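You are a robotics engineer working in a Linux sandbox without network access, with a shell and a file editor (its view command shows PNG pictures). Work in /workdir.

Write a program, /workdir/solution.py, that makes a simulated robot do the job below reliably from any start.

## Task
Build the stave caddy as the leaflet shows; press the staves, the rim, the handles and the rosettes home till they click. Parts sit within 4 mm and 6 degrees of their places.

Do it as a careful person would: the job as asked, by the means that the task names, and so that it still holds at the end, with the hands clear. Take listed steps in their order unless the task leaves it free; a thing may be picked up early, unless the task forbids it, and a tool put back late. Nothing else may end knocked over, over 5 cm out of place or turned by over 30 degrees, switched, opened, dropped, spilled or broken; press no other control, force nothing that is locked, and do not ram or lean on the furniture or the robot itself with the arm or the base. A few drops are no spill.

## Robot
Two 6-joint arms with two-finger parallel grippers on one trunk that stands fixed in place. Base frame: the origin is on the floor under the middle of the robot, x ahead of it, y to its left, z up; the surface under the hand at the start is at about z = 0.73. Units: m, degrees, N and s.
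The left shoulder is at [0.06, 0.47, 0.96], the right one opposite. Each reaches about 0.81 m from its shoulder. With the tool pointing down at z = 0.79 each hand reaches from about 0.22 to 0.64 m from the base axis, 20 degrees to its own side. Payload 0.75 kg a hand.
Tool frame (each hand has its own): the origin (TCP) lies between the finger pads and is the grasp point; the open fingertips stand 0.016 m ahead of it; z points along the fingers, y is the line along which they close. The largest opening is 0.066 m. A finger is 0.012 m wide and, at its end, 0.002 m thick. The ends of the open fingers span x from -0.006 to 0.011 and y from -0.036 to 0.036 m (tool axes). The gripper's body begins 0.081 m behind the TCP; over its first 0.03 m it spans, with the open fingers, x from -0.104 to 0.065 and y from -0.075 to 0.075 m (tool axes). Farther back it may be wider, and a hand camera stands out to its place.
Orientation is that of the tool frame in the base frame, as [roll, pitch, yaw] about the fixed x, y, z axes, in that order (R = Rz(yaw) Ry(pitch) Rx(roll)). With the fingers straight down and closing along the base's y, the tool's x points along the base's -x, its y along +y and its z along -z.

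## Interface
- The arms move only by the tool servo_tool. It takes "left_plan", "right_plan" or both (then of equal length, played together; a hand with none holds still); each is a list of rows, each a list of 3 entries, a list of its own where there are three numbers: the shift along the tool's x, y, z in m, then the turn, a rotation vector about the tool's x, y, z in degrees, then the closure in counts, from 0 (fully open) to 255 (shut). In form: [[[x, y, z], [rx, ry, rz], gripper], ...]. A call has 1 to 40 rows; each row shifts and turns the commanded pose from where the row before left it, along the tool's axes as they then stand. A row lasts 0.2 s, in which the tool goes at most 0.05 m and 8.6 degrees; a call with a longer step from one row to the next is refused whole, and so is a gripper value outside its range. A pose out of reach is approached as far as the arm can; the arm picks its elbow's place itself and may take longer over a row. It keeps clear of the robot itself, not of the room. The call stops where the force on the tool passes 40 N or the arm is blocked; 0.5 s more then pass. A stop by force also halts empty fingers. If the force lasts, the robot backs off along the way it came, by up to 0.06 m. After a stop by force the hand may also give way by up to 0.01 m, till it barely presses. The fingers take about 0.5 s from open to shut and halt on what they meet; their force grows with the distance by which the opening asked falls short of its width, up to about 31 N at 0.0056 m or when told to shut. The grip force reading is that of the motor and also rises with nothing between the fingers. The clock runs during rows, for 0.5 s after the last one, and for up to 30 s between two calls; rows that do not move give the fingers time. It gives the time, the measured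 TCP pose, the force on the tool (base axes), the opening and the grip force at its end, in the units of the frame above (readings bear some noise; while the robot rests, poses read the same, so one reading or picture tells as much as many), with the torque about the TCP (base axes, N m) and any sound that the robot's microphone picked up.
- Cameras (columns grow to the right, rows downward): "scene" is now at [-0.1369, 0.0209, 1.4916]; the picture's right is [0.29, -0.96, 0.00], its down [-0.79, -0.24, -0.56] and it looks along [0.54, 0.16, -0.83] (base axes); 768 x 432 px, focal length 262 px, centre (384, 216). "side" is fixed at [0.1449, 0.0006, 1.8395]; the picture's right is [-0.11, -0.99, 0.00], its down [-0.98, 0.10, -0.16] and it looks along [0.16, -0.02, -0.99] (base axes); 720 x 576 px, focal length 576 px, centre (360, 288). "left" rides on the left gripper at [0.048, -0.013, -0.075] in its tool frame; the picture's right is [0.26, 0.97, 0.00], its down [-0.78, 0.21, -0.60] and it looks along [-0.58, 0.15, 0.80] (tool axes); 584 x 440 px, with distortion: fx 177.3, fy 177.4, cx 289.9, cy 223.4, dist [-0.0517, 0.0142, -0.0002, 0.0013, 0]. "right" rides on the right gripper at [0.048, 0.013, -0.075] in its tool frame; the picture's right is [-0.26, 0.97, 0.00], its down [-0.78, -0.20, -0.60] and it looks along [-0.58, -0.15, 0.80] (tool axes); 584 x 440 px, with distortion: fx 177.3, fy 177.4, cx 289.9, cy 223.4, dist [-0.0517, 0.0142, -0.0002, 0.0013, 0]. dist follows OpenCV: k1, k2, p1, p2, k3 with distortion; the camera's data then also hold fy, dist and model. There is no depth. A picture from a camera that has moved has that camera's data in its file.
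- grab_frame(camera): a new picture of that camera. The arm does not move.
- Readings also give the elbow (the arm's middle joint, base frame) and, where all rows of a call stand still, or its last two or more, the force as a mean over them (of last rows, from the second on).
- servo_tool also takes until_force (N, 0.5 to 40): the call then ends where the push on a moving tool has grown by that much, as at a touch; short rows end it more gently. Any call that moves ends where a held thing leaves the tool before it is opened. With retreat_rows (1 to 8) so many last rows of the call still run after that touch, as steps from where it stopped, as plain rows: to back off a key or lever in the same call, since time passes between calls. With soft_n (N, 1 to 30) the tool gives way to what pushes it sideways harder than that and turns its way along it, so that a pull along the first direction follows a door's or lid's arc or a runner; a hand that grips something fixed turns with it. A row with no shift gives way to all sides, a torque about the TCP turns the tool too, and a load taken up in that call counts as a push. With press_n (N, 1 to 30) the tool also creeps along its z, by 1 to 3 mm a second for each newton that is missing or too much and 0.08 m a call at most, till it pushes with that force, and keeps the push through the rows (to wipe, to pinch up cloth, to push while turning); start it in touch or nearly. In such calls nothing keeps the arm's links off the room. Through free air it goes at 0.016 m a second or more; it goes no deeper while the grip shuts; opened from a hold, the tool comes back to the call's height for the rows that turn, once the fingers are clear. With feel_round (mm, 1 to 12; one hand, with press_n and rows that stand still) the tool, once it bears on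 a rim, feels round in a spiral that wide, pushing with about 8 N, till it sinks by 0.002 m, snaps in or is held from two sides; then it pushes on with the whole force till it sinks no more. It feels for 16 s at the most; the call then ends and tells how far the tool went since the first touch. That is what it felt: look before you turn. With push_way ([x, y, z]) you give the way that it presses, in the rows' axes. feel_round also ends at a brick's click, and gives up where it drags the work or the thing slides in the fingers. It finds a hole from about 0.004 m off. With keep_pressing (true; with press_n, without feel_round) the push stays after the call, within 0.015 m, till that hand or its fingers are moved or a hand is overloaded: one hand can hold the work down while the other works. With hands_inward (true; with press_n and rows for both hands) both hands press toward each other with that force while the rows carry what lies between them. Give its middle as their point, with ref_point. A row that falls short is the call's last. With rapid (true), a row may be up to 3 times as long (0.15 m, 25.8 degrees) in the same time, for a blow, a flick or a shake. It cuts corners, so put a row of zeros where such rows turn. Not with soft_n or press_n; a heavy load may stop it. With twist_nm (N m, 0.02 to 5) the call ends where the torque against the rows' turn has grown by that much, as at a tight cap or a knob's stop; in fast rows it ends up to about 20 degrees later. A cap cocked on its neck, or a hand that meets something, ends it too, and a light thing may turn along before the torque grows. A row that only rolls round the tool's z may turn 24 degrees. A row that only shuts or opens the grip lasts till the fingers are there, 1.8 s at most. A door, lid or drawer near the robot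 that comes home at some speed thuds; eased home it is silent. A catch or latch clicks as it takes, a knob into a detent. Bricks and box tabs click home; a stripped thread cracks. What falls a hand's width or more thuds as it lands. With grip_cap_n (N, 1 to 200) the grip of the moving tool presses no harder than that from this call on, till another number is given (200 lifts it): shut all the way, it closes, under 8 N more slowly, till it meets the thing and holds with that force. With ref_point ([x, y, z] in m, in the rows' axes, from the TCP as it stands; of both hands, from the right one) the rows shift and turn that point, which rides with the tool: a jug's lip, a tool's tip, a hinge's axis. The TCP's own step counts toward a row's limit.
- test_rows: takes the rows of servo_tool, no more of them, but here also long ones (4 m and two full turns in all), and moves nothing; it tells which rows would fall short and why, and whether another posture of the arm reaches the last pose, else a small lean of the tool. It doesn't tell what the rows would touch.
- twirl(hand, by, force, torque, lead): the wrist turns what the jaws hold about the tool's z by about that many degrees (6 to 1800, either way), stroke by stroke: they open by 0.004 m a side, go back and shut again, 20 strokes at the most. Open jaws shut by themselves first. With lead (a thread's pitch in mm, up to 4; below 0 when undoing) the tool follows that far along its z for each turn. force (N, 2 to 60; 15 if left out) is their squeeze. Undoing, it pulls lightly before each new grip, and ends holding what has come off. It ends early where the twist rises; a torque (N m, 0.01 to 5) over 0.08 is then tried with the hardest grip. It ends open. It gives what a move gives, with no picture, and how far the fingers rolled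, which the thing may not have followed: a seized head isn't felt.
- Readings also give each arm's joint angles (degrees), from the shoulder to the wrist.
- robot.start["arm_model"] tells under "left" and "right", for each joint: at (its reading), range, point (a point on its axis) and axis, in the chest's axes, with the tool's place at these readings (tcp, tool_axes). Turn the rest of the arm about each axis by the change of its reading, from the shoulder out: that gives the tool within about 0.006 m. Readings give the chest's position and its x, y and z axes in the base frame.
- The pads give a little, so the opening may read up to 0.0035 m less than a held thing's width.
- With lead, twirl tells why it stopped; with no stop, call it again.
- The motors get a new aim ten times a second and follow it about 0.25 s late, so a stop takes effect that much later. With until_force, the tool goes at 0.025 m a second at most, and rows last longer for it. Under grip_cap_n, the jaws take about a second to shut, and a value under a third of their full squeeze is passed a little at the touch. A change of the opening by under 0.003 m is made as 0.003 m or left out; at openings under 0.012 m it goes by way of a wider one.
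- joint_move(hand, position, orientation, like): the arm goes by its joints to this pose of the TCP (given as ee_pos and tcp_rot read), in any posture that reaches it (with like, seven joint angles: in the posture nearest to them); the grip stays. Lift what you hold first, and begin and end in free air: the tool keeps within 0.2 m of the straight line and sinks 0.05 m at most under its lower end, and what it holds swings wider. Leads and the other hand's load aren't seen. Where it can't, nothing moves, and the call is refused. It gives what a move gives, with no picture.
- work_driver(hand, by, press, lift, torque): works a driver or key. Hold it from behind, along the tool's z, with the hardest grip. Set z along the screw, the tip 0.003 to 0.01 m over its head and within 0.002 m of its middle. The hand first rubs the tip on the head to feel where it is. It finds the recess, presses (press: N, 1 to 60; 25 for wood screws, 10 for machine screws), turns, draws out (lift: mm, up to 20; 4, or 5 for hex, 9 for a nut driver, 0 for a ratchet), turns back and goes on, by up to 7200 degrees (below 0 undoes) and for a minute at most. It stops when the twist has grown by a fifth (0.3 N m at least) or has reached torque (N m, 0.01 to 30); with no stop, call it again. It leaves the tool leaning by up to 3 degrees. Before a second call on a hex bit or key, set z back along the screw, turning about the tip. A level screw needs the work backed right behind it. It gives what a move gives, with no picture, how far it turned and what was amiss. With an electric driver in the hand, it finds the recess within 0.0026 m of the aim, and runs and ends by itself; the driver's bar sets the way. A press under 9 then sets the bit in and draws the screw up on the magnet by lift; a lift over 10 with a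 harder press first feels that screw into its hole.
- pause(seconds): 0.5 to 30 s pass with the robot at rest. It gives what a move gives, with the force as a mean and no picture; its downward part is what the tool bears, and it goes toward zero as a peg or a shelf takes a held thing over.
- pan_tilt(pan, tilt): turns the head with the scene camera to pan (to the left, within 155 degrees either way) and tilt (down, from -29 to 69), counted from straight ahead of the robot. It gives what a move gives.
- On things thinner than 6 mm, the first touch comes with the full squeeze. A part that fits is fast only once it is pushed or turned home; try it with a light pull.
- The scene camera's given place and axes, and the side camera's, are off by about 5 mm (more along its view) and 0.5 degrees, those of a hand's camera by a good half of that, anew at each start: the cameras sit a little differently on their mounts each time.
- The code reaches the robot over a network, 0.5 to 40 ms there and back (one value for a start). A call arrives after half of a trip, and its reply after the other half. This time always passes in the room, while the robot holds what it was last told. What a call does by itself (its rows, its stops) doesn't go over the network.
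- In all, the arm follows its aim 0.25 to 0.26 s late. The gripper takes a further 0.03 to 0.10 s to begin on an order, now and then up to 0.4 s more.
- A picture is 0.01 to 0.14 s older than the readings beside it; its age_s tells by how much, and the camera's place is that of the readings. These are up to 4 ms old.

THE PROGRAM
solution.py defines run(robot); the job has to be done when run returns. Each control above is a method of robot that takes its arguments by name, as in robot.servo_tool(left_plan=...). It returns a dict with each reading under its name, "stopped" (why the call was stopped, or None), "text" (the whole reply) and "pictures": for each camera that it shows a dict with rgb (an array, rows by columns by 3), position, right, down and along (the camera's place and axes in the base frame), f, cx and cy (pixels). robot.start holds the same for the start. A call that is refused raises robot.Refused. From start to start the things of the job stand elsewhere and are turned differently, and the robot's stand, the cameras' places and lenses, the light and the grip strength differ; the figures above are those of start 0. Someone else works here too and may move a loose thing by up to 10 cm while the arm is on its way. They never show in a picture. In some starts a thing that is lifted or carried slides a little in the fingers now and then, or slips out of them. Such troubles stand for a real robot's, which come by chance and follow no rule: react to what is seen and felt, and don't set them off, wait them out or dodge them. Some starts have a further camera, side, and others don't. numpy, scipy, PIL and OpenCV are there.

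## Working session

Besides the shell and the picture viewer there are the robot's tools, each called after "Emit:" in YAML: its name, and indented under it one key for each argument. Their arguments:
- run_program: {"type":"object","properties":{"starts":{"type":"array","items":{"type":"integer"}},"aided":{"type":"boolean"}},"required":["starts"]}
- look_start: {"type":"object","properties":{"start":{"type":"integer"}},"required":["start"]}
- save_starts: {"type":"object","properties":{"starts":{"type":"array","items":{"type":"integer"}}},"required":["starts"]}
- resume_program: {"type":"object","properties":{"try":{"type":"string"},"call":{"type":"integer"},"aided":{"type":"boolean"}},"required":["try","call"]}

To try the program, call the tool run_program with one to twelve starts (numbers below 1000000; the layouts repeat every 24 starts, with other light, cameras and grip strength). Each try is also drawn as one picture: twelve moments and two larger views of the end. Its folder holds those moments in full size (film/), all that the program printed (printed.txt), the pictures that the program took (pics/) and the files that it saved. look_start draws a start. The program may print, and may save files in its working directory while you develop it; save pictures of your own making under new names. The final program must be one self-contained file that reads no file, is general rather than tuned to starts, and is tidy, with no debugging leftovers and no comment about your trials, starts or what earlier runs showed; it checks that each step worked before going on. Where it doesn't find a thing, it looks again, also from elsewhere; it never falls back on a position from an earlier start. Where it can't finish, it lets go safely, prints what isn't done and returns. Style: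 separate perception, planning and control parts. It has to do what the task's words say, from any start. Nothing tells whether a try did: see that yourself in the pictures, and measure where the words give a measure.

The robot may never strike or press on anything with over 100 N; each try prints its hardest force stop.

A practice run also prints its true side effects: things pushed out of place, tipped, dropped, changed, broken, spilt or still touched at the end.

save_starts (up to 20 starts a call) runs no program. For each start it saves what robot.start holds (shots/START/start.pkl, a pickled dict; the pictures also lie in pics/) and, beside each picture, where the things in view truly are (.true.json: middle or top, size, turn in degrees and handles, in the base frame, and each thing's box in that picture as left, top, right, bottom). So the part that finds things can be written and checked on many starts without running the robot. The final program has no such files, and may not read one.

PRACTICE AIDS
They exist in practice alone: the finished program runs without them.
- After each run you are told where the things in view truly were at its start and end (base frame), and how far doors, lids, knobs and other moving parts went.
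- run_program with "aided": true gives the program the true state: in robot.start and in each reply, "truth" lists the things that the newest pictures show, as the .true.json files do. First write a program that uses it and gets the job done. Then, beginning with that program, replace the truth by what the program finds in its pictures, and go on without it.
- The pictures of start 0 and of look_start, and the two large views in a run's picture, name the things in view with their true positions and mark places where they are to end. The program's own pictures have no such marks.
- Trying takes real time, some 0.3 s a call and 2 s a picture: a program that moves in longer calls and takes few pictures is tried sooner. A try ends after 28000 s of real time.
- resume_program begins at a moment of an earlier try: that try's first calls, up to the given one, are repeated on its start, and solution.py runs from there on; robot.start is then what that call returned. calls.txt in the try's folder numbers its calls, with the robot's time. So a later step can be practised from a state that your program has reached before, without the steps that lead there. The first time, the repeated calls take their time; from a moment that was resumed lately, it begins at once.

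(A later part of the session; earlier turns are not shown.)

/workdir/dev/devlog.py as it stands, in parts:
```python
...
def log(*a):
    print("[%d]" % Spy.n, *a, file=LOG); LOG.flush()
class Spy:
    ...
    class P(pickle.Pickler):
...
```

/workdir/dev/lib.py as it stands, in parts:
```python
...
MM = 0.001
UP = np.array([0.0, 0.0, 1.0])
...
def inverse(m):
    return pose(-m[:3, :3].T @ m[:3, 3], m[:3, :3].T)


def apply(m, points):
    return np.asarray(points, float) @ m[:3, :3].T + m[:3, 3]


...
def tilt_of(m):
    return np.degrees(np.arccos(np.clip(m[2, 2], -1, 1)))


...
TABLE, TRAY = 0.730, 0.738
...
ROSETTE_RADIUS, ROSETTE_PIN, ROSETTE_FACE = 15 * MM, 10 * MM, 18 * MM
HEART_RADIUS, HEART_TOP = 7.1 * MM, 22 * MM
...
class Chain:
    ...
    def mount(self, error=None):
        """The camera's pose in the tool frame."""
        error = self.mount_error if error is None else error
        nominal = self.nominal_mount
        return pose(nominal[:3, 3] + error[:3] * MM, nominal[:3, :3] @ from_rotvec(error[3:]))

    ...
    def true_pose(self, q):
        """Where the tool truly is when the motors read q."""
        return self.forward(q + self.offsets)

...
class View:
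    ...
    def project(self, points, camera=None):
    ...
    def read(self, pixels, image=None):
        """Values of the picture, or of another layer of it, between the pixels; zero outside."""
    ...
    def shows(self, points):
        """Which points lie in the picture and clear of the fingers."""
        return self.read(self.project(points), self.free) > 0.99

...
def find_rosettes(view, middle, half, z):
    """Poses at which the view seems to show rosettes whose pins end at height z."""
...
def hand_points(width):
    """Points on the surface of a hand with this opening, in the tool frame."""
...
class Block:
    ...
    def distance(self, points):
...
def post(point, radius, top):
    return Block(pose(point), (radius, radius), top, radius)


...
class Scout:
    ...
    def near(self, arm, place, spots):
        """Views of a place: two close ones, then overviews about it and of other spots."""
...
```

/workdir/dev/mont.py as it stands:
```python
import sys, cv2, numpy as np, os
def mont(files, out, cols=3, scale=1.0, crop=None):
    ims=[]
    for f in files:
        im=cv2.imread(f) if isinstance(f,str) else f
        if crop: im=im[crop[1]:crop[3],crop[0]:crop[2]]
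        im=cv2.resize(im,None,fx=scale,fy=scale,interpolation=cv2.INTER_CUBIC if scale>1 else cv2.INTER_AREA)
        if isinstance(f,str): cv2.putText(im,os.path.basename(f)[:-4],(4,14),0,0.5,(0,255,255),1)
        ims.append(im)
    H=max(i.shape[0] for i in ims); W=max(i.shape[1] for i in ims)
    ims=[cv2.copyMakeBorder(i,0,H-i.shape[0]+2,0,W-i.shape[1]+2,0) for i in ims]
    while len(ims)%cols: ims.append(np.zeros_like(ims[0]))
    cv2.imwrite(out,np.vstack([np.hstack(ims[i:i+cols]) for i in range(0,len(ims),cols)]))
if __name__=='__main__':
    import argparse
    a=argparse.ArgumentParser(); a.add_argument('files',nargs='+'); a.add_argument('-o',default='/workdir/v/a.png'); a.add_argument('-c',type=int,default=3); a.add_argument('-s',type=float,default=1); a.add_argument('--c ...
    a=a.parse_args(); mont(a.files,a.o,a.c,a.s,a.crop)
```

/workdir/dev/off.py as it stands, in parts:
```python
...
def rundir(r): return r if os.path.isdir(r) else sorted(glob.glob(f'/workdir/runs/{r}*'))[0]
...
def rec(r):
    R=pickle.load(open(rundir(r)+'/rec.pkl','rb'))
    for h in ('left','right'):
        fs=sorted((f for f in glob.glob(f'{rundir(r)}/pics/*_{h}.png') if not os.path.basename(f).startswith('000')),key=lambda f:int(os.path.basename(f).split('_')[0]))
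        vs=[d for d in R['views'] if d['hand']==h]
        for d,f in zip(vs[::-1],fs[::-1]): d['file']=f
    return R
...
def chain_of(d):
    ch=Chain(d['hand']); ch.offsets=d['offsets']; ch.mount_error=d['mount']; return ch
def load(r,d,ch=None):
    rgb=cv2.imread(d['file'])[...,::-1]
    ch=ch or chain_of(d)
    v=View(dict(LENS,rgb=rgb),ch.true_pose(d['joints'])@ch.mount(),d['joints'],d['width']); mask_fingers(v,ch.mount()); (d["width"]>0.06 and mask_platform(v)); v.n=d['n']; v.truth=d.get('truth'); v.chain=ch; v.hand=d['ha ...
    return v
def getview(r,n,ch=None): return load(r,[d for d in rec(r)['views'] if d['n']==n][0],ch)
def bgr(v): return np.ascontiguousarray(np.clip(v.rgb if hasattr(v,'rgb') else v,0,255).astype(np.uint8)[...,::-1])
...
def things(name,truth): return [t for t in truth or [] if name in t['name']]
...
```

View /workdir/v/b.png

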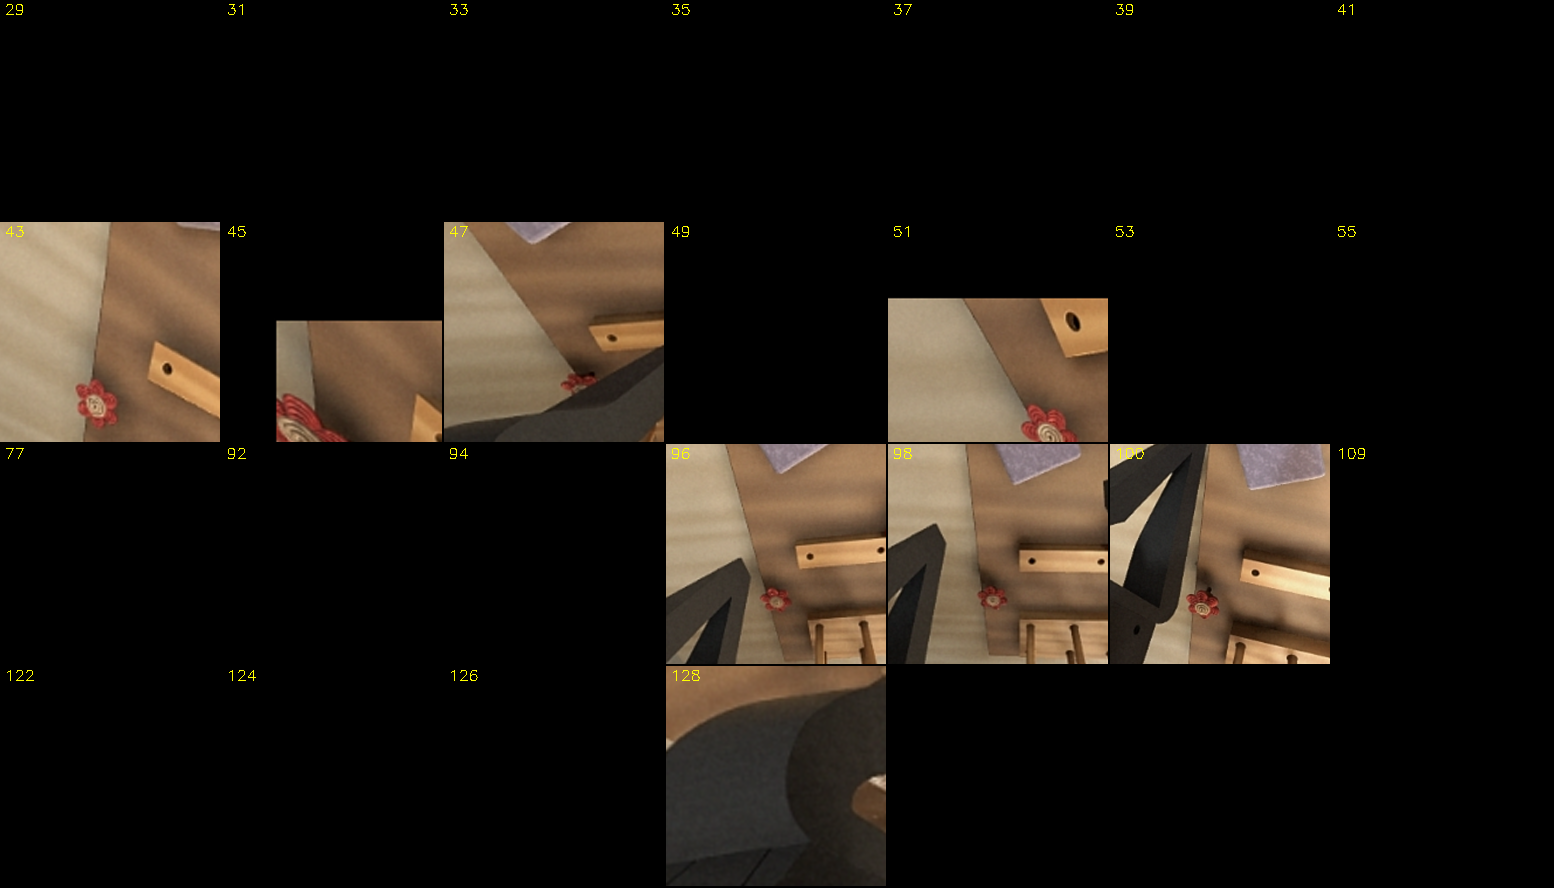

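View /workdir/v/a.png

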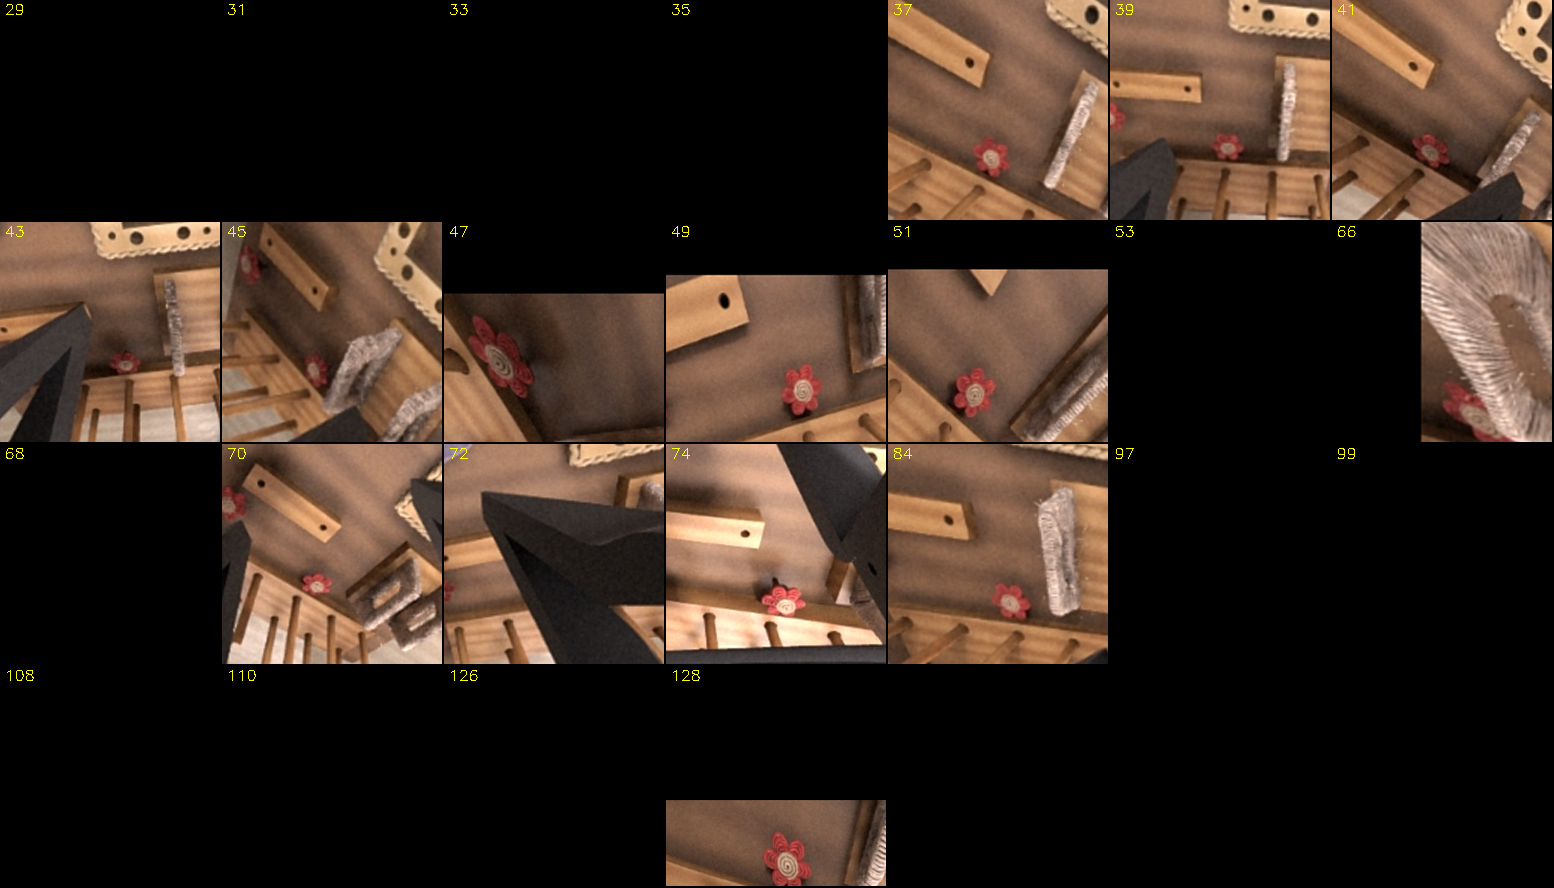

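```bash
cd /workdir/dev; cat > crop.py <<'E'
# usage: crop.py RUN x y z half n...   (mm) -> /workdir/v/a.png ; range=1 takes all views between two calls that show the point
from off import *
import sys
r=sys.argv[1]; p=np.array([float(a) for a in sys.argv[2:5]])*MM; half=float(sys.argv[5])*MM
opt=dict(a.split('=') for a in sys.argv[6:] if '=' in a); ns=[int(a) for a in sys.argv[6:] if '=' not in a]
ims=[]
for d in rec(r)['views']:
    if d['n'] in ns or (len(ns)==2 and 'range' in opt and ns[0]<=d['n']<=ns[1]):
        v=load(r,d); u=v.project(p); h=half/np.linalg.norm(p-v.eye)*177
        if 'range' in opt and not v.shows(p[None])[0]: continue
        S=int(opt.get('S',300)); M=np.array([[2*h/S,0,u[0]-h],[0,2*h/S,u[1]-h]])
        im=cv2.warpAffine(bgr(v),M,(S,S),flags=cv2.INTER_CUBIC|cv2.WARP_INVERSE_MAP); cv2.putText(im,'%d'%d['n'],(4,14),0,0.5,(0,255,255),1); ims.append(im)
mont(ims[:48],'/workdir/v/a.png',int(opt.get('c',5)),1)
E
./py crop.py 075_start97 375 -395 745 60 100 958 range=1 S=180 c=8; cp ../v/a.png ../v/b.png; ./py crop.py 075_start107 385 -293 748 60 100 786 range=1 S=180 c=8; grep -nE "checkpoint|TROUBLE" ../runs/075_start97/log.txt | cut -d: -f2 | cut -c1-60 | tr '\n' ';' | cut -c1-1500; echo;  grep -nE "checkpoint|TROUBLE" ../runs/075_start107/log.txt | cut -d: -f2 | cut -c1-60 | tr '\n' ';' | cut -c1-1200
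```

```text
[92] checkpoint centred;[195] checkpoint pad;[201] TROUBLE the stave rack is no longer where it was;[204] checkpoint trouble;[227] checkpoint stave;[269] checkpoint stave;[293] checkpoint stave;[337] checkpoint stave;[386] checkpoint stave;[410] checkpoint stave;[456] checkpoint stave;[501] checkpoint stave;[527] checkpoint stave;[553] checkpoint stave;[566] TROUBLE the left arm was stopped;[569] checkpoint trouble;[589] TROUBLE the fingers pinch the band;[592] checkpoint trouble;[630] checkpoint band;[661] TROUBLE the left arm was stopped;[664] checkpoint trouble;[681] TROUBLE the left arm was stopped;[684] checkpoint trouble;[723] checkpoint hung;[746] checkpoint band;[781] checkpoint band;[793] TROUBLE the left arm was stopped;[796] checkpoint trouble;[831] checkpoint band;[860] checkpoint rim;[892] checkpoint handle;[921] checkpoint handle;[956] checkpoint rosette;[978] TROUBLE the rosette is no longer where it was;[981] checkpoint trouble;[1025] TROUBLE it is not in the fingers;[1028] checkpoint trouble;[1070] TROUBLE it is not in the fingers;[1073] checkpoint trouble;[1115] TROUBLE it is not in the fingers;[1118] checkpoint trouble;[1157] TROUBLE it is not in the fingers;[1160] checkpoint trouble;[1201] TROUBLE it is not in the fingers;[1204] checkpoint trouble;[1243] TROUBLE it is not in the fingers;[1246] checkpoint trouble;[1288] TROUBLE it is not in the fingers;[1291] checkpoint trouble;[1329] TROUBLE the rosette is no longer where it was;[1332] checkpoint trouble;[

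[66] checkpoint centred;[97] checkpoint pad;[126] checkpoint stave;[172] checkpoint stave;[198] checkpoint stave;[222] checkpoint stave;[250] checkpoint stave;[289] checkpoint stave;[330] checkpoint stave;[356] checkpoint stave;[380] checkpoint stave;[422] checkpoint stave;[452] checkpoint band;[481] TROUBLE the left arm was stopped;[484] checkpoint trouble;[510] TROUBLE the fingers pinch the band;[513] checkpoint trouble;[550] checkpoint band;[564] TROUBLE the fingers pinch the band;[567] checkpoint trouble;[604] checkpoint band;[640] checkpoint band;[670] checkpoint rim;[690] TROUBLE it has missed its hole;[692] checkpoint trouble;[706] checkpoint handle;[728] checkpoint handle;[783] checkpoint rosette;[792] TROUBLE the fingers have met something;[795] checkpoint trouble;[808] TROUBLE the fingers have met something;[811] checkpoint trouble;[822] TROUBLE the fingers have met something;[825] checkpoint trouble;[836] TROUBLE the fingers have met something;[839] checkpoint trouble;[852] TROUBLE the fingers have met something;[855] checkpoint trouble;[866] TROUBLE the fingers have met something;[869] checkpoint trouble;[879] TROUBLE the fingers have met something;[882] checkpoint trou
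```

View /workdir/v/b.png

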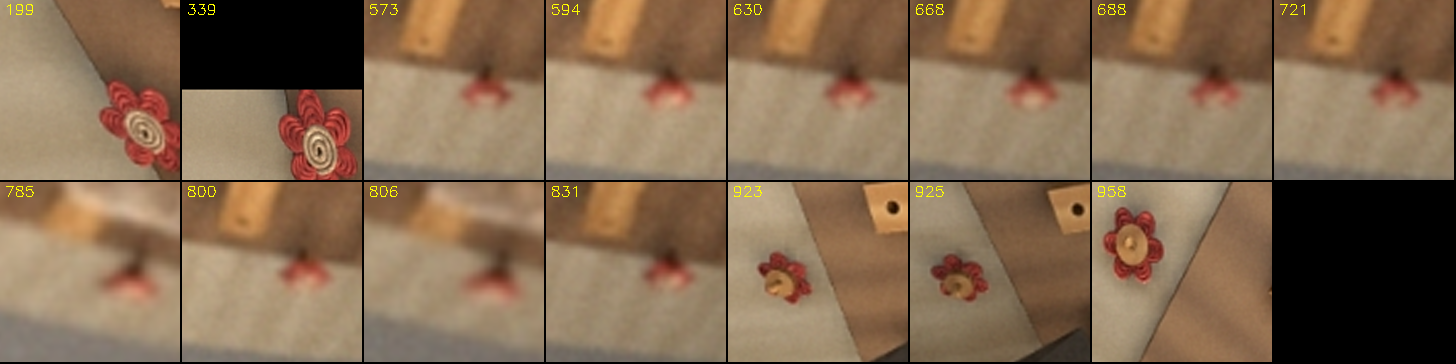

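View /workdir/v/a.png

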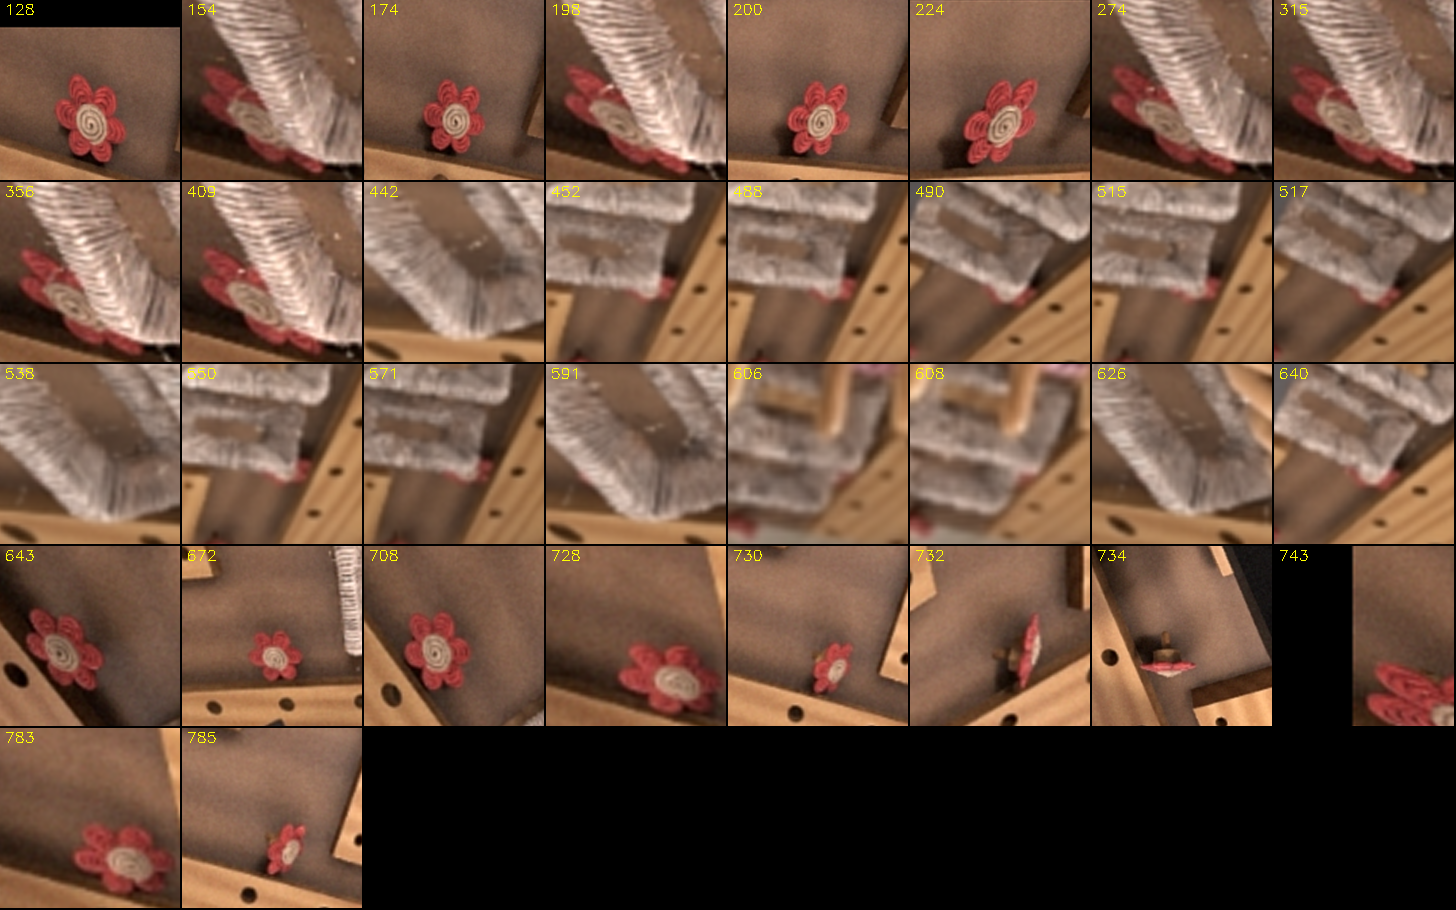

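```bash
cd /workdir/dev; cat > near.py <<'E'
# usage: near.py RUN view_n x y  n0 n1 : least distance of the right hand to the rosette standing near x,y
from off import *
import sys
r=sys.argv[1]; v=getview(r,int(sys.argv[2])); p=np.array([float(a) for a in sys.argv[3:5]])*MM; n0,n1=map(int,sys.argv[5:7])
ros=find_rosettes(v,p,0.05,TRAY); print([(x[:3,3]/MM,tilt_of(x)) for x in ros])
blk=post(ros[0][:3,3],ROSETTE_RADIUS,TRAY+HEART_TOP); ch=v.chain
for nt in rec(r)['notes']:
    if nt[0]=='send' and nt[2]=='right' and n0<=nt[1]<=n1:
        aims,joints,trail,w=nt[3],nt[5],nt[7],nt[11]
        qs=[a-trail for a in aims]+[joints]; best=None
        for q in qs:
            T=ch.true_pose(q); P=hand_points(round(w,3)); d=blk.distance(apply(T,P))
            if best is None or d.min()<best[0]: best=(d.min(),P[d.argmin()]/MM,T[:3,3]/MM,180-tilt_of(T))
        if best[0]<0.04: print(nt[1],'%.1f'%(best[0]/MM),best[1],best[2],'%.0f'%best[3],'w %.0f'%(w/MM))
E
./py near.py 075_start107 708 385 -293 708 730; ./py near.py 075_start97 339 375 -395 339 925; sed -n '/^\[706\]/,/^\[730\]/p' ../runs/075_start107/log.txt | cut -c1-140;  sed -n '/^\[831\] check/,/^\[925\]/p' ../runs/075_start97/log.txt | cut -c1-140
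```

```text
[(array([ 394.12, -290.35,  738.01]), np.float64(0.0))]
711 32.9 [-10.78 -21.91  -6.35] [ 349.19 -239.83  767.92] 1 w 30
[(array([ 388.98, -376.44,  738.  ]), np.float64(0.0))]
[706] caddy [-0.21 -2.58 84.85] -1.309 [0.78] None
[706] handle on [0.96 0.92] True
[706] checkpoint handle
[708] handle? 0.0
[708] handle? 0.667
[708] handle grip 0.98 0.0
[711] reached [ 0.07 -0.52  1.45]
[712] closed 0.007
[715] caddy [-0.25  0.21 84.96] 0.16 [0.91] None
[718] caddy [ 0.19  0.13 84.87] 0.082 [1.] None
[718] held handle [ 1.14 -0.41  0.46  0.12  0.11  0.14] 0.525
[720] land [0.4  0.32 4.46] [-0.26  1.07 -2.11]
[723]    >> heard: snap
[723] press 1 [ 6.   0.   1.5 -9.2  9.5] [ 6.   0.   1.5 -9.2  9.5] 1
[724] try -0.4 0 [0.4  0.32 4.46] [-0.26  1.07 -2.11] [-0.17  1.08 -9.16] [-1.1 -2.  -0.7]
[728] caddy [ 0.11 -0.41 85.02] -0.163 [0.65 0.66 0.46 0.12 0.67 0.12 0.01 0.17 0.16 0.12 0.11] None
[728] handle on [0.83 0.88] True
[728] checkpoint handle
[732] rosette [ 369.69 -407.33  738.  ] 52.0 78.0 0.65
[732] rosette grip -0.211 16.0 36.0
[732] rosette move -0.31 0.0 [ 242.18 -252.64  736.78]
[734] rosette again [1.12 0.38 0.  ] 52.0 0.436
[739] reached [-1.95 -3.24 -0.66]
[740] closed 0.024
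[743] caddy [ 0.04  0.39 84.75] 0.165 [1.] None
[745] caddy [ 0.44  0.76 84.38] -0.043 [0.84] None
[745] held rosette [ 0.89  0.05 -2.03  2.31 -2.55 11.89 -0.01] 0.849 0.03
[748] sounded [0.09 0.52 1.49] [-0.2 -0.1  6.3] [ 1.22  0.66 -1.46]
[750] held rosette [ 0.08 -0.03 -0.96  1.57  1.69  0.9  -0.07] 0.846 0.03
[750] again [ 0.74 -0.26 -0.7 ]
[755] land [-0.12 -0.61  4.25] [ 0.31  0.55 -2.41]
[761] press 4 [ 6.   0.4  0.1 -5.   8.7] [16.5 -0.6 -1.4 -6.9 16.2] 0
[762] try -0.4 0 [-0.12 -0.61  4.25] [ 0.31  0.55 -2.41] [-0.92 -2.09 -7.29] [ 0.7 -1.  -1.3]
[766] caddy [-0.79 -2.82 85.18] -0.716 [0.7  0.75] None
[766] rosette on [[-0.96 -0.71  0.02]] False
[779]    >> heard: snap
[779] press 5 [ 6.   1.  -0.1  1.9 12.1] [20.   1.  -1.6 -1.6 19.5] 1
[783] caddy [-0.08 -0.32 84.94] -0.047 [0.72] None
[783] rosette on [[-0.44 -0.98  0.02]] True
[783] checkpoint rosette
[787] rosette [ 396.11 -293.33  738.  ] 52.0 78.0 0.639
[787] rosette grip -0.82 0.0 52.0
[787] rosette move -0.819 0.0 [ 242.18 -252.64  736.78]
[789] rosette again [-2.25 -4.75  0.  ] 52.0 0.549
[792] reached [-7.53  5.63 -9.92]
[792] TROUBLE the fingers have met something
[795] checkpoint trouble
[797] caddy [-0.3   0.12 85.24] -0.103 [0.77] None
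[797] rosette on [] False
[801] rosette [ 395.46 -292.96  738.  ] 52.0 63.0 0.64
[801] rosette grip -0.956 8.0 44.0
[801] rosette move -0.872 0.0 [ 242.18 -252.64  736.78]
[803] rosette again [ 0.   -0.38  0.  ] 52.0 0.557
[808] reached [ 6.16 -0.49 -6.36]
[808] TROUBLE the fingers have met something
[811] checkpoint trouble
[813] caddy [ 0.22  0.06 85.44] 0.123 [0.78] None
[813] rosette on [] False
[817] rosette [ 395.93 -293.    738.  ] 52.0 66.0 0.645
[817] rosette grip -0.962 8.0 44.0
[817] rosette move -0.895 0.0 [ 242.18 -252.64  736.78]
[819] rosette again [ 0.   -0.38  0.  ] 52.0 0.579
[822] reached [ 5.81 -1.11 -7.19]
[822] TROUBLE the fingers have met something
[825] checkpoint trouble
[827] caddy [ 0.11  0.15 85.05] 0.093 [0.79] None
[827] rosette on [] False
[831] rosette [ 396.2  -293.32  738.  ] 52.0 66.0 0.641
[831] rosette grip -0.999 8.0 44.0
[831] rosette move -0.932 0.0 [ 242.18 -252.64  736.78]
[833] rosette again [-0.75  0.38  0.  ] 52.0 0.59
[836] reached [ 5.6  -0.58 -7.13]
[836] TROUBLE the fingers have met something
[839] checkpoint trouble
[841] caddy [-0.32  0.06 85.42] -0.067 [0.79] None
[841] rosette on [] False
[845] rosette [ 395.49 -293.42  738.  ] 52.0 63.0 0.643
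[845] rosette grip -0.959 8.0 44.0
[845] rosette move -0.876 0.0 [ 242.18 -252.64  736.78]
[847] rosette again [0.   0.38 0.  ] 52.0 0.591
[852] reached [ 6.4   0.4  -6.09]
[852] TROUBLE the fingers have met something
[855] checkpoint trouble
[857] caddy [ 0.1   0.03 85.36] -0.099 [0.77] None
[857] rosette on [] False
[861] rosette [ 395.66 -293.14  738.  ] 52.0 63.0 0.659
[861] rosette grip -0.982 8.0 44.0
[861] rosette move -0.898 0.0 [ 242.18 -252.64  736.78]
[863] rosette again [-0.38  0.38  0.  ] 52.0 0.55
[866] reached [ 5.95 -0.53 -6.58]
[866] TROUBLE the fingers have met something
[869] checkpoint trouble
[871] caddy [ 0.52 -0.22 84.99] 0.067 [0.76] None
[871] rosette on [] False
[875] rosette [ 395.78 -293.29  738.  ] 52.0 63.0 0.649
[875] rosette grip -0.998 8.0 44.0
[875] rosette move -0.915 0.0 [ 242.18 -252.64  736.78]
[877] rosette again [-0.75  0.38  0.  ] 52.0 0.625
[879] reached [ 6.17 -0.25 -6.5 ]
[879] TROUBLE the fingers have met something
[882] checkpoint trouble
[884] caddy [-0.44  0.05 85.3 ] 0.003 [0.76] None
[884] rosette on [] False
[888] rosette [ 395.57 -293.39  738.  ] 52.0 63.0 0.64
[888] rosette grip -0.97 8.0 44.0
[888] rosette move -0.887 0.0 [ 242.18 -252.64  736.78]
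[890] rosette again [-0.75  0.38  0.  ] 52.0 0.608
[894] reached [ 5.9  -0.52 -6.78]
[894] TROUBLE the fingers have met something
[897] checkpoint trouble
[899] caddy [-0.08  0.18 85.42] -0.042 [0.78] None
[899] rosette on [] False
[903] rosette [ 396.48 -293.49  738.  ] 52.0 66.0 0.636
[903] rosette grip -1.021 24.0 28.0
[903] rosette move -0.941 8.0 [ 241.42 -372.64  736.78]
[905] rosette again [0.   0.38 0.  ] 52.0 0.529
[909] reached [ 2.8  -0.51 -7.08]
[909] TROUBLE the fingers have met something
[912] checkpoint trouble
[914] caddy [ 0.42 -0.32 85.23] 0.106 [0.76] None
[914] rosette on [] False
[918] rosette [ 396.15 -293.58  738.  ] 52.0 66.0 0.649
[918] rosette grip -0.993 8.0 44.0
[918] rosette move -0.926 0.0 [ 242.18 -252.64  736.78]
[920] rosette again [-0.75  0.38  0.  ] 52.0 0.581
[923] reached [ 6.05 -0.86 -6.52]
[923] TROUBLE the fingers have met something
[926] checkpoint trouble
[928] caddy [-0.28  0.37 85.51] -0.103 [0.78] None
[928] rosette on [] False
[931] checkpoint trouble
[934] checkpoint trouble
[831] checkpoint band
[834] rim grip [ 243.4  -164.41  749.81] 0.308 16.0 [56.    1.19  8.61]
[836] rim again [-0.25  0.13 -0.02] 0.174 0.977
[841] reached [-2.83  0.59 -0.61]
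[842] closed 0.023
[846] load [ 0.13 -0.97 -0.31 -0.16 -0.12 -0.14] [0.92 0.92]
[846] caddy [-0.32  0.82  0.58] -0.473 [0.9] [0.   0.88 0.86 0.86 0.   0.95 0.95 0.   0.8  0.95]
[851] land [1.   0.   3.18] [ 0.36 -0.22 -5.46]
[855]    >> heard: snap
[855] press 2 [  6.    0.3  -0.5 -12.9   9.5] [  9.5   0.3  -1.6 -15.8  13.1] 1
[856] try -0.4 0 [1.   0.   3.18] [ 0.36 -0.22 -5.46] [  0.01  -1.36 -14.03] [-1.7 -0.9  1.7]
[860] rim on [-0.13 -0.46  0.89] 0.166 0.948 True
[860] checkpoint rim
[862] handle? 0.75
[862] handle grip 0.974 0.0
[865] reached [-1.99  1.05  0.73]
[866] closed 0.006
[869] caddy [-0.15  0.03 85.27] 0.003 [0.98] None
[872] caddy [ 0.1   0.   85.13] 0.123 [0.92] None
[872] held handle [ 1.59 -0.18 -1.79  0.9   0.63  0.65] 0.697
[876] land [2.49 1.33 3.22] [3.04 2.2  1.1 ]
[881] land [0.9  1.92 5.14] [ 0.01  0.81 -3.71]
[885]    >> heard: snap
[885] press 2 [  6.    0.8   1.5 -11.1  11.3] [  9.5   0.4   1.2 -11.9  12.8] 1
[886] try -0.4 0 [0.9  1.92 5.14] [ 0.01  0.81 -3.71] [  0.47   1.41 -11.87] [-2.8 -3.5 -1.8]
[888] RESYNC right [ 0.27 -0.55  0.5   0.31 -0.36  0.1   0.28 -0.55  0.5   0.32 -0.25  0.33]
[892] caddy [ 0.47  0.35 84.8 ] 0.01 [0.78] None
[892] handle on [1.   0.67] True
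[892] checkpoint handle
[894] handle? 0.0
[894] handle? 1.0
[894] handle grip 0.977 0.0
[900] reached [-0.13 -1.81 -0.2 ]
[901] closed 0.006
[904] caddy [ 0.32 -0.37 84.5 ] 0.081 [0.93] None
[907] caddy [ 0.09  0.4  84.12] -0.103 [0.96] None
[907] held handle [ 1.34  0.1  -2.2   2.19 -0.1   0.54] 0.594
[911] land [-0.29 -2.18  1.6 ] [ 0.34  0.48 -2.87]
[916]    >> heard: snap
[916] press 3 [  6.    0.2   1.1 -11.1  10. ] [ 13.    0.1   1.1 -12.1  14.7] 1
[917] try -0.4 0 [-0.29 -2.18  1.6 ] [ 0.34  0.48 -2.87] [ -0.41   0.93 -12.21] [1.6 2.7 3.2]
[921] caddy [-0.81 -0.24 84.68] -0.032 [0.69 0.67 0.42 0.3  0.69 0.15 0.02 0.04 0.19 0.08] None
[921] handle on [0.91 0.77] True
[921] checkpoint handle
[925] rosette [ 328.77 -255.36  737.12] 0.0 0.0 0.796
```

```bash
cd /workdir/dev; cat > q29.py <<'E'
from off import *
import sys
for r in sys.argv[1:]:
    R=rec(r); last=None; out=[]
    for d in R['views']:
        st=[np.array(t['centre']) for t in things('stave',d['truth']) if abs(t['centre'][2]-0.786)<0.0011 and t['centre'][1]<-0.1]
        if not st: continue
        if last is None: last=st; continue
        ds=[min((s-l for l in last),key=np.linalg.norm) for s in st]
        ds=[x for x in ds if np.linalg.norm(x)<0.02]
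        if ds and np.linalg.norm(np.median(ds,0))>0.0009: out.append((d['n'],np.median(ds,0)/MM)); last=st
        else: last=last+[s for s in st if min(np.linalg.norm(s-l) for l in last)>0.02]
    print(r,out)
E
./py q29.py 075_start{96,97,98,99,100,101,102,103,104,105,106,107} 071_start73; sed -n '/^\[92\]/,/^\[210\]/p' ../runs/075_start97/log.txt | cut -c1-150 | head -60
```

```text
075_start96 [(65, array([-1.5, -9.5,  0. ])), (268, array([0., 1., 0.]))]
075_start97 [(77, array([  2., -12.,   0.])), (92, array([ 0., -2.,  0.]))]
075_start98 []
075_start99 []
075_start100 [(339, array([1., 0., 0.]))]
075_start101 []
075_start102 []
075_start103 []
075_start104 [(68, array([-2. , -1.5,  0. ]))]
075_start105 []
075_start106 []
075_start107 []
071_start73 [(88, array([ 1., -6.,  0.])), (102, array([ 0., -1.,  0.]))]
[92] caddy [ 1.13 -3.89  0.  ] -4.321 [0.99] [1.   1.   0.91 1.   1.   1.   1.   1.   0.95 1.  ]
[92] base [0.32 0.  ] 167.021
[92] checkpoint centred
[94] caddy [-0.01  0.14  0.  ] 0.006 [1.] [1. 1. 1. 1. 1. 1. 1. 1. 1. 1.]
[98] pad grip [ 221.08 -343.15  737.28] 0.623 24.0 [ 1.27  0.   20.61]
[106] pad width 0.057 [2.54 0.31 0.79]
[109] caddy [ 0.42 -0.3  -0.  ] -0.217 [0.95] [1. 0. 0. 0. 1. 0. 0. 1. 1. 0.]
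[118] RESYNC right [ 0.04  0.    0.3   0.02  0.05  0.12  0.3   0.55  0.27  0.35 -0.05  0.02]
[122] caddy [-0.73  0.33  0.  ] 0.278 [0.98] [1.   1.   1.   1.   1.   0.93 0.81 1.   1.   1.  ]
[122] pad on base [-4.04  0.66  0.  ] 0.131 [0.86 0.81 0.17 0.17]
[126] pad grip [320.74   3.04 745.85] 0.959 0.0 [ 0.   0.  19.6]
[136] pad width 0.057 [ 0.59 -2.08 -1.9 ]
[139] caddy [ 0.47 -0.19 -0.  ] -0.076 [0.91] [1. 0. 0. 0. 1. 0. 0. 1. 1. 0.]
[147] caddy [-0.16  0.04  0.  ] -0.029 [0.98] [1.   1.   1.   1.   0.86 1.   1.   0.95 1.   1.  ]
[147] pad on base [ 2.43 -1.35  0.  ] -0.202 [0.74 0.72 0.17 0.11]
[151] pad grip [315.35   6.25 745.84] 0.958 0.0 [ 0.   0.  19.6]
[161] pad width 0.057 [1.98 0.27 0.87]
[164] caddy [0.41 0.12 0.  ] -0.237 [0.86] [1.   0.   0.   0.   1.   0.   0.   1.   0.91 0.  ]
[175] caddy [-0.4  -0.13 -0.  ] 0.249 [1.] [1. 1. 1. 1. 1. 1. 1. 1. 1. 1.]
[175] pad on base [2.14 1.62 0.  ] -0.087 [0.86 0.86 0.19 0.17]
[179] pad grip [314.94   3.63 745.57] 0.958 0.0 [ 0.   0.  19.6]
[184] pad width 0.057 [1.08 0.58 0.78]
[187] caddy [0.18 0.21 0.  ] 0.004 [0.89] [1. 0. 0. 0. 1. 0. 0. 1. 1. 0.]
[195] caddy [ 0.22  0.07 -0.  ] 0.074 [1.] [1. 1. 1. 1. 1. 1. 1. 1. 1. 1.]
[195] pad on base [-0.47 -0.76  0.  ] -0.341 [0.69 0.69 0.11 0.17]
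[195] checkpoint pad
[195] stave 0 hole 2 1.0 15.0
[197] racked [ 9.1  -5.53  0.91] 0.226 0.153
[201] rack [ 0.46 -0.24] [0.4  0.57 0.47 0.38 0.44 0.48 0.59 0.62 0.53 0.37]
[201] TROUBLE the stave rack is no longer where it was
[204] checkpoint trouble
[204] stave 0 hole 2 1.0 15.0
[206] racked [0.45 0.3  0.3 ] 0.809 0.861
[208] reached [ 0.39 -0.14 -0.09]
[209] closed 0.007
[212] caddy [-0.04  0.18 -0.  ] 0.047 [1.] [1.   1.   0.61 1.   1.   1.   1.   1.   1.   1.  ]
[214] held [-2.09  0.31  0.54] 0.866 0.928
[214] caddy [0.22 0.08 0.  ] 0.033 [1.] [1.   1.   0.15 1.   1.   1.   1.   1.   1.   1.  ]
[219] land [-0.54  0.17  5.13] [ 0.57 -0.45 -3.33]
[222]    >> heard: snap
[222] press 1 [  6.   -0.1  -1.3 -11.8   7.9] [  6.   -0.1  -1.3 -11.8   7.9] 1
[223] try -0.4 0 [-0.54  0.17  5.13] [ 0.57 -0.45 -3.33] [ -0.18  -2.13 -11.71] [ 0.1 -1.3 -1. ]
[227] caddy [-0.1  -0.92  0.  ] -0.676 [0.99] [1.   1.   0.93 1.   1.   1.   1.   1.   1.   1.  ]
[227] pad on base [-0.35 -0.46  0.  ] -0.311 [0.94 0.94 0.29 0.18]
[227] checkpoint stave
[227] stave 1 hole 9 1.0 15.0
[229] racked [ 0.13  0.15 -0.01] 0.859 1.0
[231] reached [ 1.04  1.07 -0.6 ]
[232] closed 0.007
[235] caddy [0.1  0.18 0.  ] 0.119 [0.99] [1.   1.   0.95 1.   1.   1.   1.   1.   1.   0.15]
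[237] held [-1.08 -0.29  0.29] 0.358 0.865
[237] caddy [0.09 0.03 0.  ] -0.049 [1.] [1.  1.  0.3 1.  1.  1.  1.  1.  1.  1. ]
[243] land [1.11 1.74 5.94] [-0.25 -1.05 -2.76]
[249] press 4 [  6.    0.2  -1.5 -11.5   9.6] [ 16.5   1.1  -0.7 -12.1  18.4] 0
[250] try -0.4 0 [1.11 1.74 5.94] [-0.25 -1.05 -2.76] [  0.33  -1.61 -11.9 ] [-0.8 -1.3  0.3]
[254] caddy [-0.16 -0.72  0.  ] -0.181 [0.95] [1.   1.   0.91 1.   1.   1.   1.   1.   1.   0.55]
[256] caddy [-0.1   0.05 -0.  ] 0.005 [0.95] [1.   1.   0.94 1.   1.   1.   1.   1.   1.   0.58]
[256] in hole? [-0.03  0.27  1.  ] 0.847 0.584
[265]    >> heard: snap
[265] press 4 [ 6.   1.6  1.3  1.9 11. ] [16.5  0.2 -1.3  0.8 18. ] 1
```

```bash
cd /workdir/runs; for d in 0[4-7]*_start*; do [ -f $d/log.txt ] && grep -E "\] rosette \[" $d/log.txt | awk -v d=$d '{gsub(/[\[\]]/," "); if($NF>0.36){ s=s sprintf(" (%d,%d,%d t%d y%d)",$3,$4,$5,$6,$7); n++; if(n>=3) exit}} END{if(n)print d,s}'; done | cut -c1-140
```

```text
040_start19  (469,-280,738 t0 y0) (587,-422,737 t0 y0)
040_start20  (493,-460,737 t0 y0) (410,-412,736 t0 y0)
043_start16  (478,-303,738 t0 y0)
046_start26  (395,-351,737 t0 y0) (420,-250,738 t0 y0)
046_start28  (452,-251,738 t0 y0) (512,-337,736 t0 y0)
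046_start30  (442,-423,737 t0 y0) (478,-375,738 t0 y0)
046_start34  (397,-338,738 t0 y0) (567,-362,737 t0 y0)
046_start36  (456,-364,739 t0 y0) (463,-476,738 t0 y0)
046_start38  (374,-416,738 t0 y0) (443,-442,739 t0 y0)
049_start3  (387,-359,738 t52 y-3) (442,-311,738 t52 y39) (387,-359,738 t52 y-6)
050_start27  (385,-355,736 t0 y0) (442,-309,737 t0 y0)
050_start29  (465,-418,739 t0 y0) (538,-264,741 t0 y0)
050_start32  (404,-195,739 t0 y0) (342,-260,739 t0 y0)
050_start33  (617,-470,740 t0 y0) (568,-326,740 t0 y0)
050_start35  (394,-292,734 t0 y0) (369,-408,736 t0 y0)
050_start39  (498,-334,737 t0 y0)
050_start40  (478,-303,737 t0 y0) (459,-370,738 t52 y21)
050_start42  (625,-374,738 t0 y0) (545,-338,735 t0 y0)
050_start43  (469,-280,738 t0 y0) (590,-421,738 t52 y-3) (590,-419,738 t52 y-9)
050_start44  (494,-461,737 t0 y0) (429,-412,737 t52 y180)
052_start43  (590,-421,738 t52 y-3) (377,-347,738 t52 y90)
053_start39  (498,-334,737 t0 y0) (538,-404,738 t52 y-78)
064_start48  (437,-397,740 t0 y0) (356,-311,740 t0 y0)
064_start50  (394,-351,739 t0 y0) (419,-250,740 t0 y0)
064_start53  (464,-417,737 t0 y0) (438,-379,738 t52 y150) (539,-263,738 t0 y0)
064_start55  (418,-467,737 t0 y0) (482,-417,737 t0 y0)
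064_start57  (618,-470,734 t0 y0) (569,-326,737 t0 y0)
064_start60  (456,-365,741 t0 y0) (463,-477,741 t0 y0)
064_start61  (472,-353,738 t52 y78) (444,-454,740 t0 y0)
064_start63  (542,-404,740 t0 y0) (499,-329,737 t0 y0) (536,-365,738 t52 y-72)
064_start64  (478,-303,738 t0 y0) (459,-370,738 t52 y24)
064_start65  (313,-424,736 t0 y0) (451,-521,737 t0 y0)
071_start66  (626,-375,735 t0 y0) (545,-339,736 t0 y0)
071_start67  (469,-280,736 t0 y0) (587,-422,736 t0 y0)
071_start68  (494,-461,736 t0 y0) (428,-411,738 t52 y-177) (349,-451,738 t52 y-168)
071_start69  (487,-372,740 t0 y0) (538,-390,738 t0 y0)
071_start71  (610,-480,734 t0 y0) (499,-343,737 t0 y0)
071_start73  (328,-247,738 t0 y0) (387,-371,740 t0 y0)
071_start78  (443,-423,738 t0 y0) (478,-375,738 t0 y0)
071_start82  (397,-338,738 t0 y0) (566,-361,737 t0 y0)
075_start100  (453,-249,738 t0 y0) (512,-335,738 t0 y0)
075_start101  (538,-264,741 t0 y0) (465,-418,740 t0 y0)
075_start102  (443,-423,737 t0 y0) (479,-375,739 t0 y0)
075_start104  (342,-261,738 t0 y0) (404,-197,740 t0 y0)
075_start106  (567,-363,737 t0 y0) (397,-339,739 t0 y0)
075_start107  (369,-407,738 t52 y78) (396,-293,738 t52 y78) (395,-292,738 t52 y63)
075_start96  (441,-411,741 t0 y0) (358,-327,740 t0 y0)
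075_start97  (328,-255,737 t0 y0) (364,-422,760 t0 y0) (373,-421,732 t0 y0)
075_start98  (395,-351,736 t0 y0) (420,-250,738 t0 y0)
075_start99  (386,-355,736 t0 y0) (442,-310,737 t0 y0)
```

```bash
cd /workdir/dev; cat > q30.py <<'E'
# when do the rosettes tip? usage: q30.py RUN x y
from off import *
import sys,re
def track(r,p):
    R=rec(r); out=[]
    for d in R['views']:
        if d['hand']!='right' or not d['mount'].any() or 'file' not in d: continue
        ch=chain_of(d); cam=ch.true_pose(d['joints'])@ch.mount(); q=apply(inverse(cam),np.array([*p,0.755]))
        if q[2]<0.04 or abs(q[0]/q[2])>1.3 or not -1.1<q[1]/q[2]<0.55 or np.linalg.norm(q)>0.36: continue
        v=load(r,d)
        if not v.shows(np.array([[*p,0.755]]))[0]: continue
        f=find_rosettes(v,p,0.04,TRAY)
        if f: out.append((d['n'],int(tilt_of(f[0])),(apply(f[0],ROSETTE_FACE*UP)[:2]/MM).round().astype(int).tolist()))
    return out
for spec in sys.argv[1:]:
    r,x,y=spec.split(','); t=track(r,np.array([float(x),float(y)])*MM)
    cks=re.findall(r'\[(\d+)\] checkpoint (\w+)',open(rundir(r)+'/log.txt').read())
    print(r,' '.join('%d:%d'%a[:2] for a in t), t[0][2] if t else '', t[-1][2] if t else ''); print('    ',' '.join(n+k[:2] for n,k in cks if k not in('trouble',)))
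E
./py q30.py 064_start53,438,-379 064_start61,472,-345 064_start63,536,-380 064_start64,459,-370 071_start68,420,-411 050_start43,590,-421 2>&1 | cut -c1-420
```

```text
064_start53 37:0 39:0 43:0 93:0 95:0 110:0 123:0 125:0 127:0 129:0 131:0 135:52 139:0 141:0 145:0 147:0 607:0 659:0 686:0 688:0 690:52 697:52 699:52 701:52 [463, -417] [426, -373]
     89ce 188pa 232st 271st 294st 319st 344st 367st 408st 445st 472st 499st 526ba 552ba 578ba 604ba 631ri 657ha 684ha 736ro 779ro
064_start61 37:52 39:52 41:52 43:52 45:52 100:52 114:52 547:52 572:0 602:0 628:52 630:52 632:52 [477, -340] [474, -339]
     94ce 125pa 150st 203st 228st 251st 276st 298st 339st 364st 401st 426st 455ba 487ba 515ba 544ba 570ri 600ha 626ha 656ro 704ro
064_start63 39:0 47:0 80:0 82:0 173:0 213:0 568:0 597:0 620:0 622:0 624:0 664:52 671:52 673:52 675:52 [541, -401] [539, -379]
     76ce 105pa 146st 171st 211st 251st 280st 309st 333st 359st 398st 421st 453ba 482ba 511ba 539ba 566ri 595ha 618ha 658ro 707ro
064_start64 37:52 39:52 47:52 78:52 80:52 580:52 606:52 608:52 610:52 697:52 699:52 701:52 [473, -364] [472, -365]
     74ce 101pa 145st 171st 198st 228st 255st 281st 306st 328st 368st 394st 423ba 451ba 502ba 529ba 554ri 578ha 604ha 695ro 726ro
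071_start68 37:52 39:52 41:52 43:52 45:52 73:0 75:52 567:52 624:52 694:52 696:0 698:52 [415, -414] [415, -412]
     69ce 95pa 121st 145st 171st 195st 233st 273st 295st 320st 360st 404st 480ba 507ba 535ba 564ba 592ri 622ha 663ha 692ro 779ro
050_start43 47:0 81:0 83:0 170:52 193:0 213:0 277:0 316:0 339:0 533:0 641:52 703:52 707:52 709:52 737:52 741:52 770:52 774:52 777:52 806:52 808:52 845:52 847:52 875:52 877:52 912:52 914:52 917:52 [587, -420] [604, -423]
     77ce 104pa 127st 168st 190st 210st 231st 253st 274st 313st 336st 373st 406ba 440ba 472ba 504ba 531ri 614ha 639ha 681ro
```

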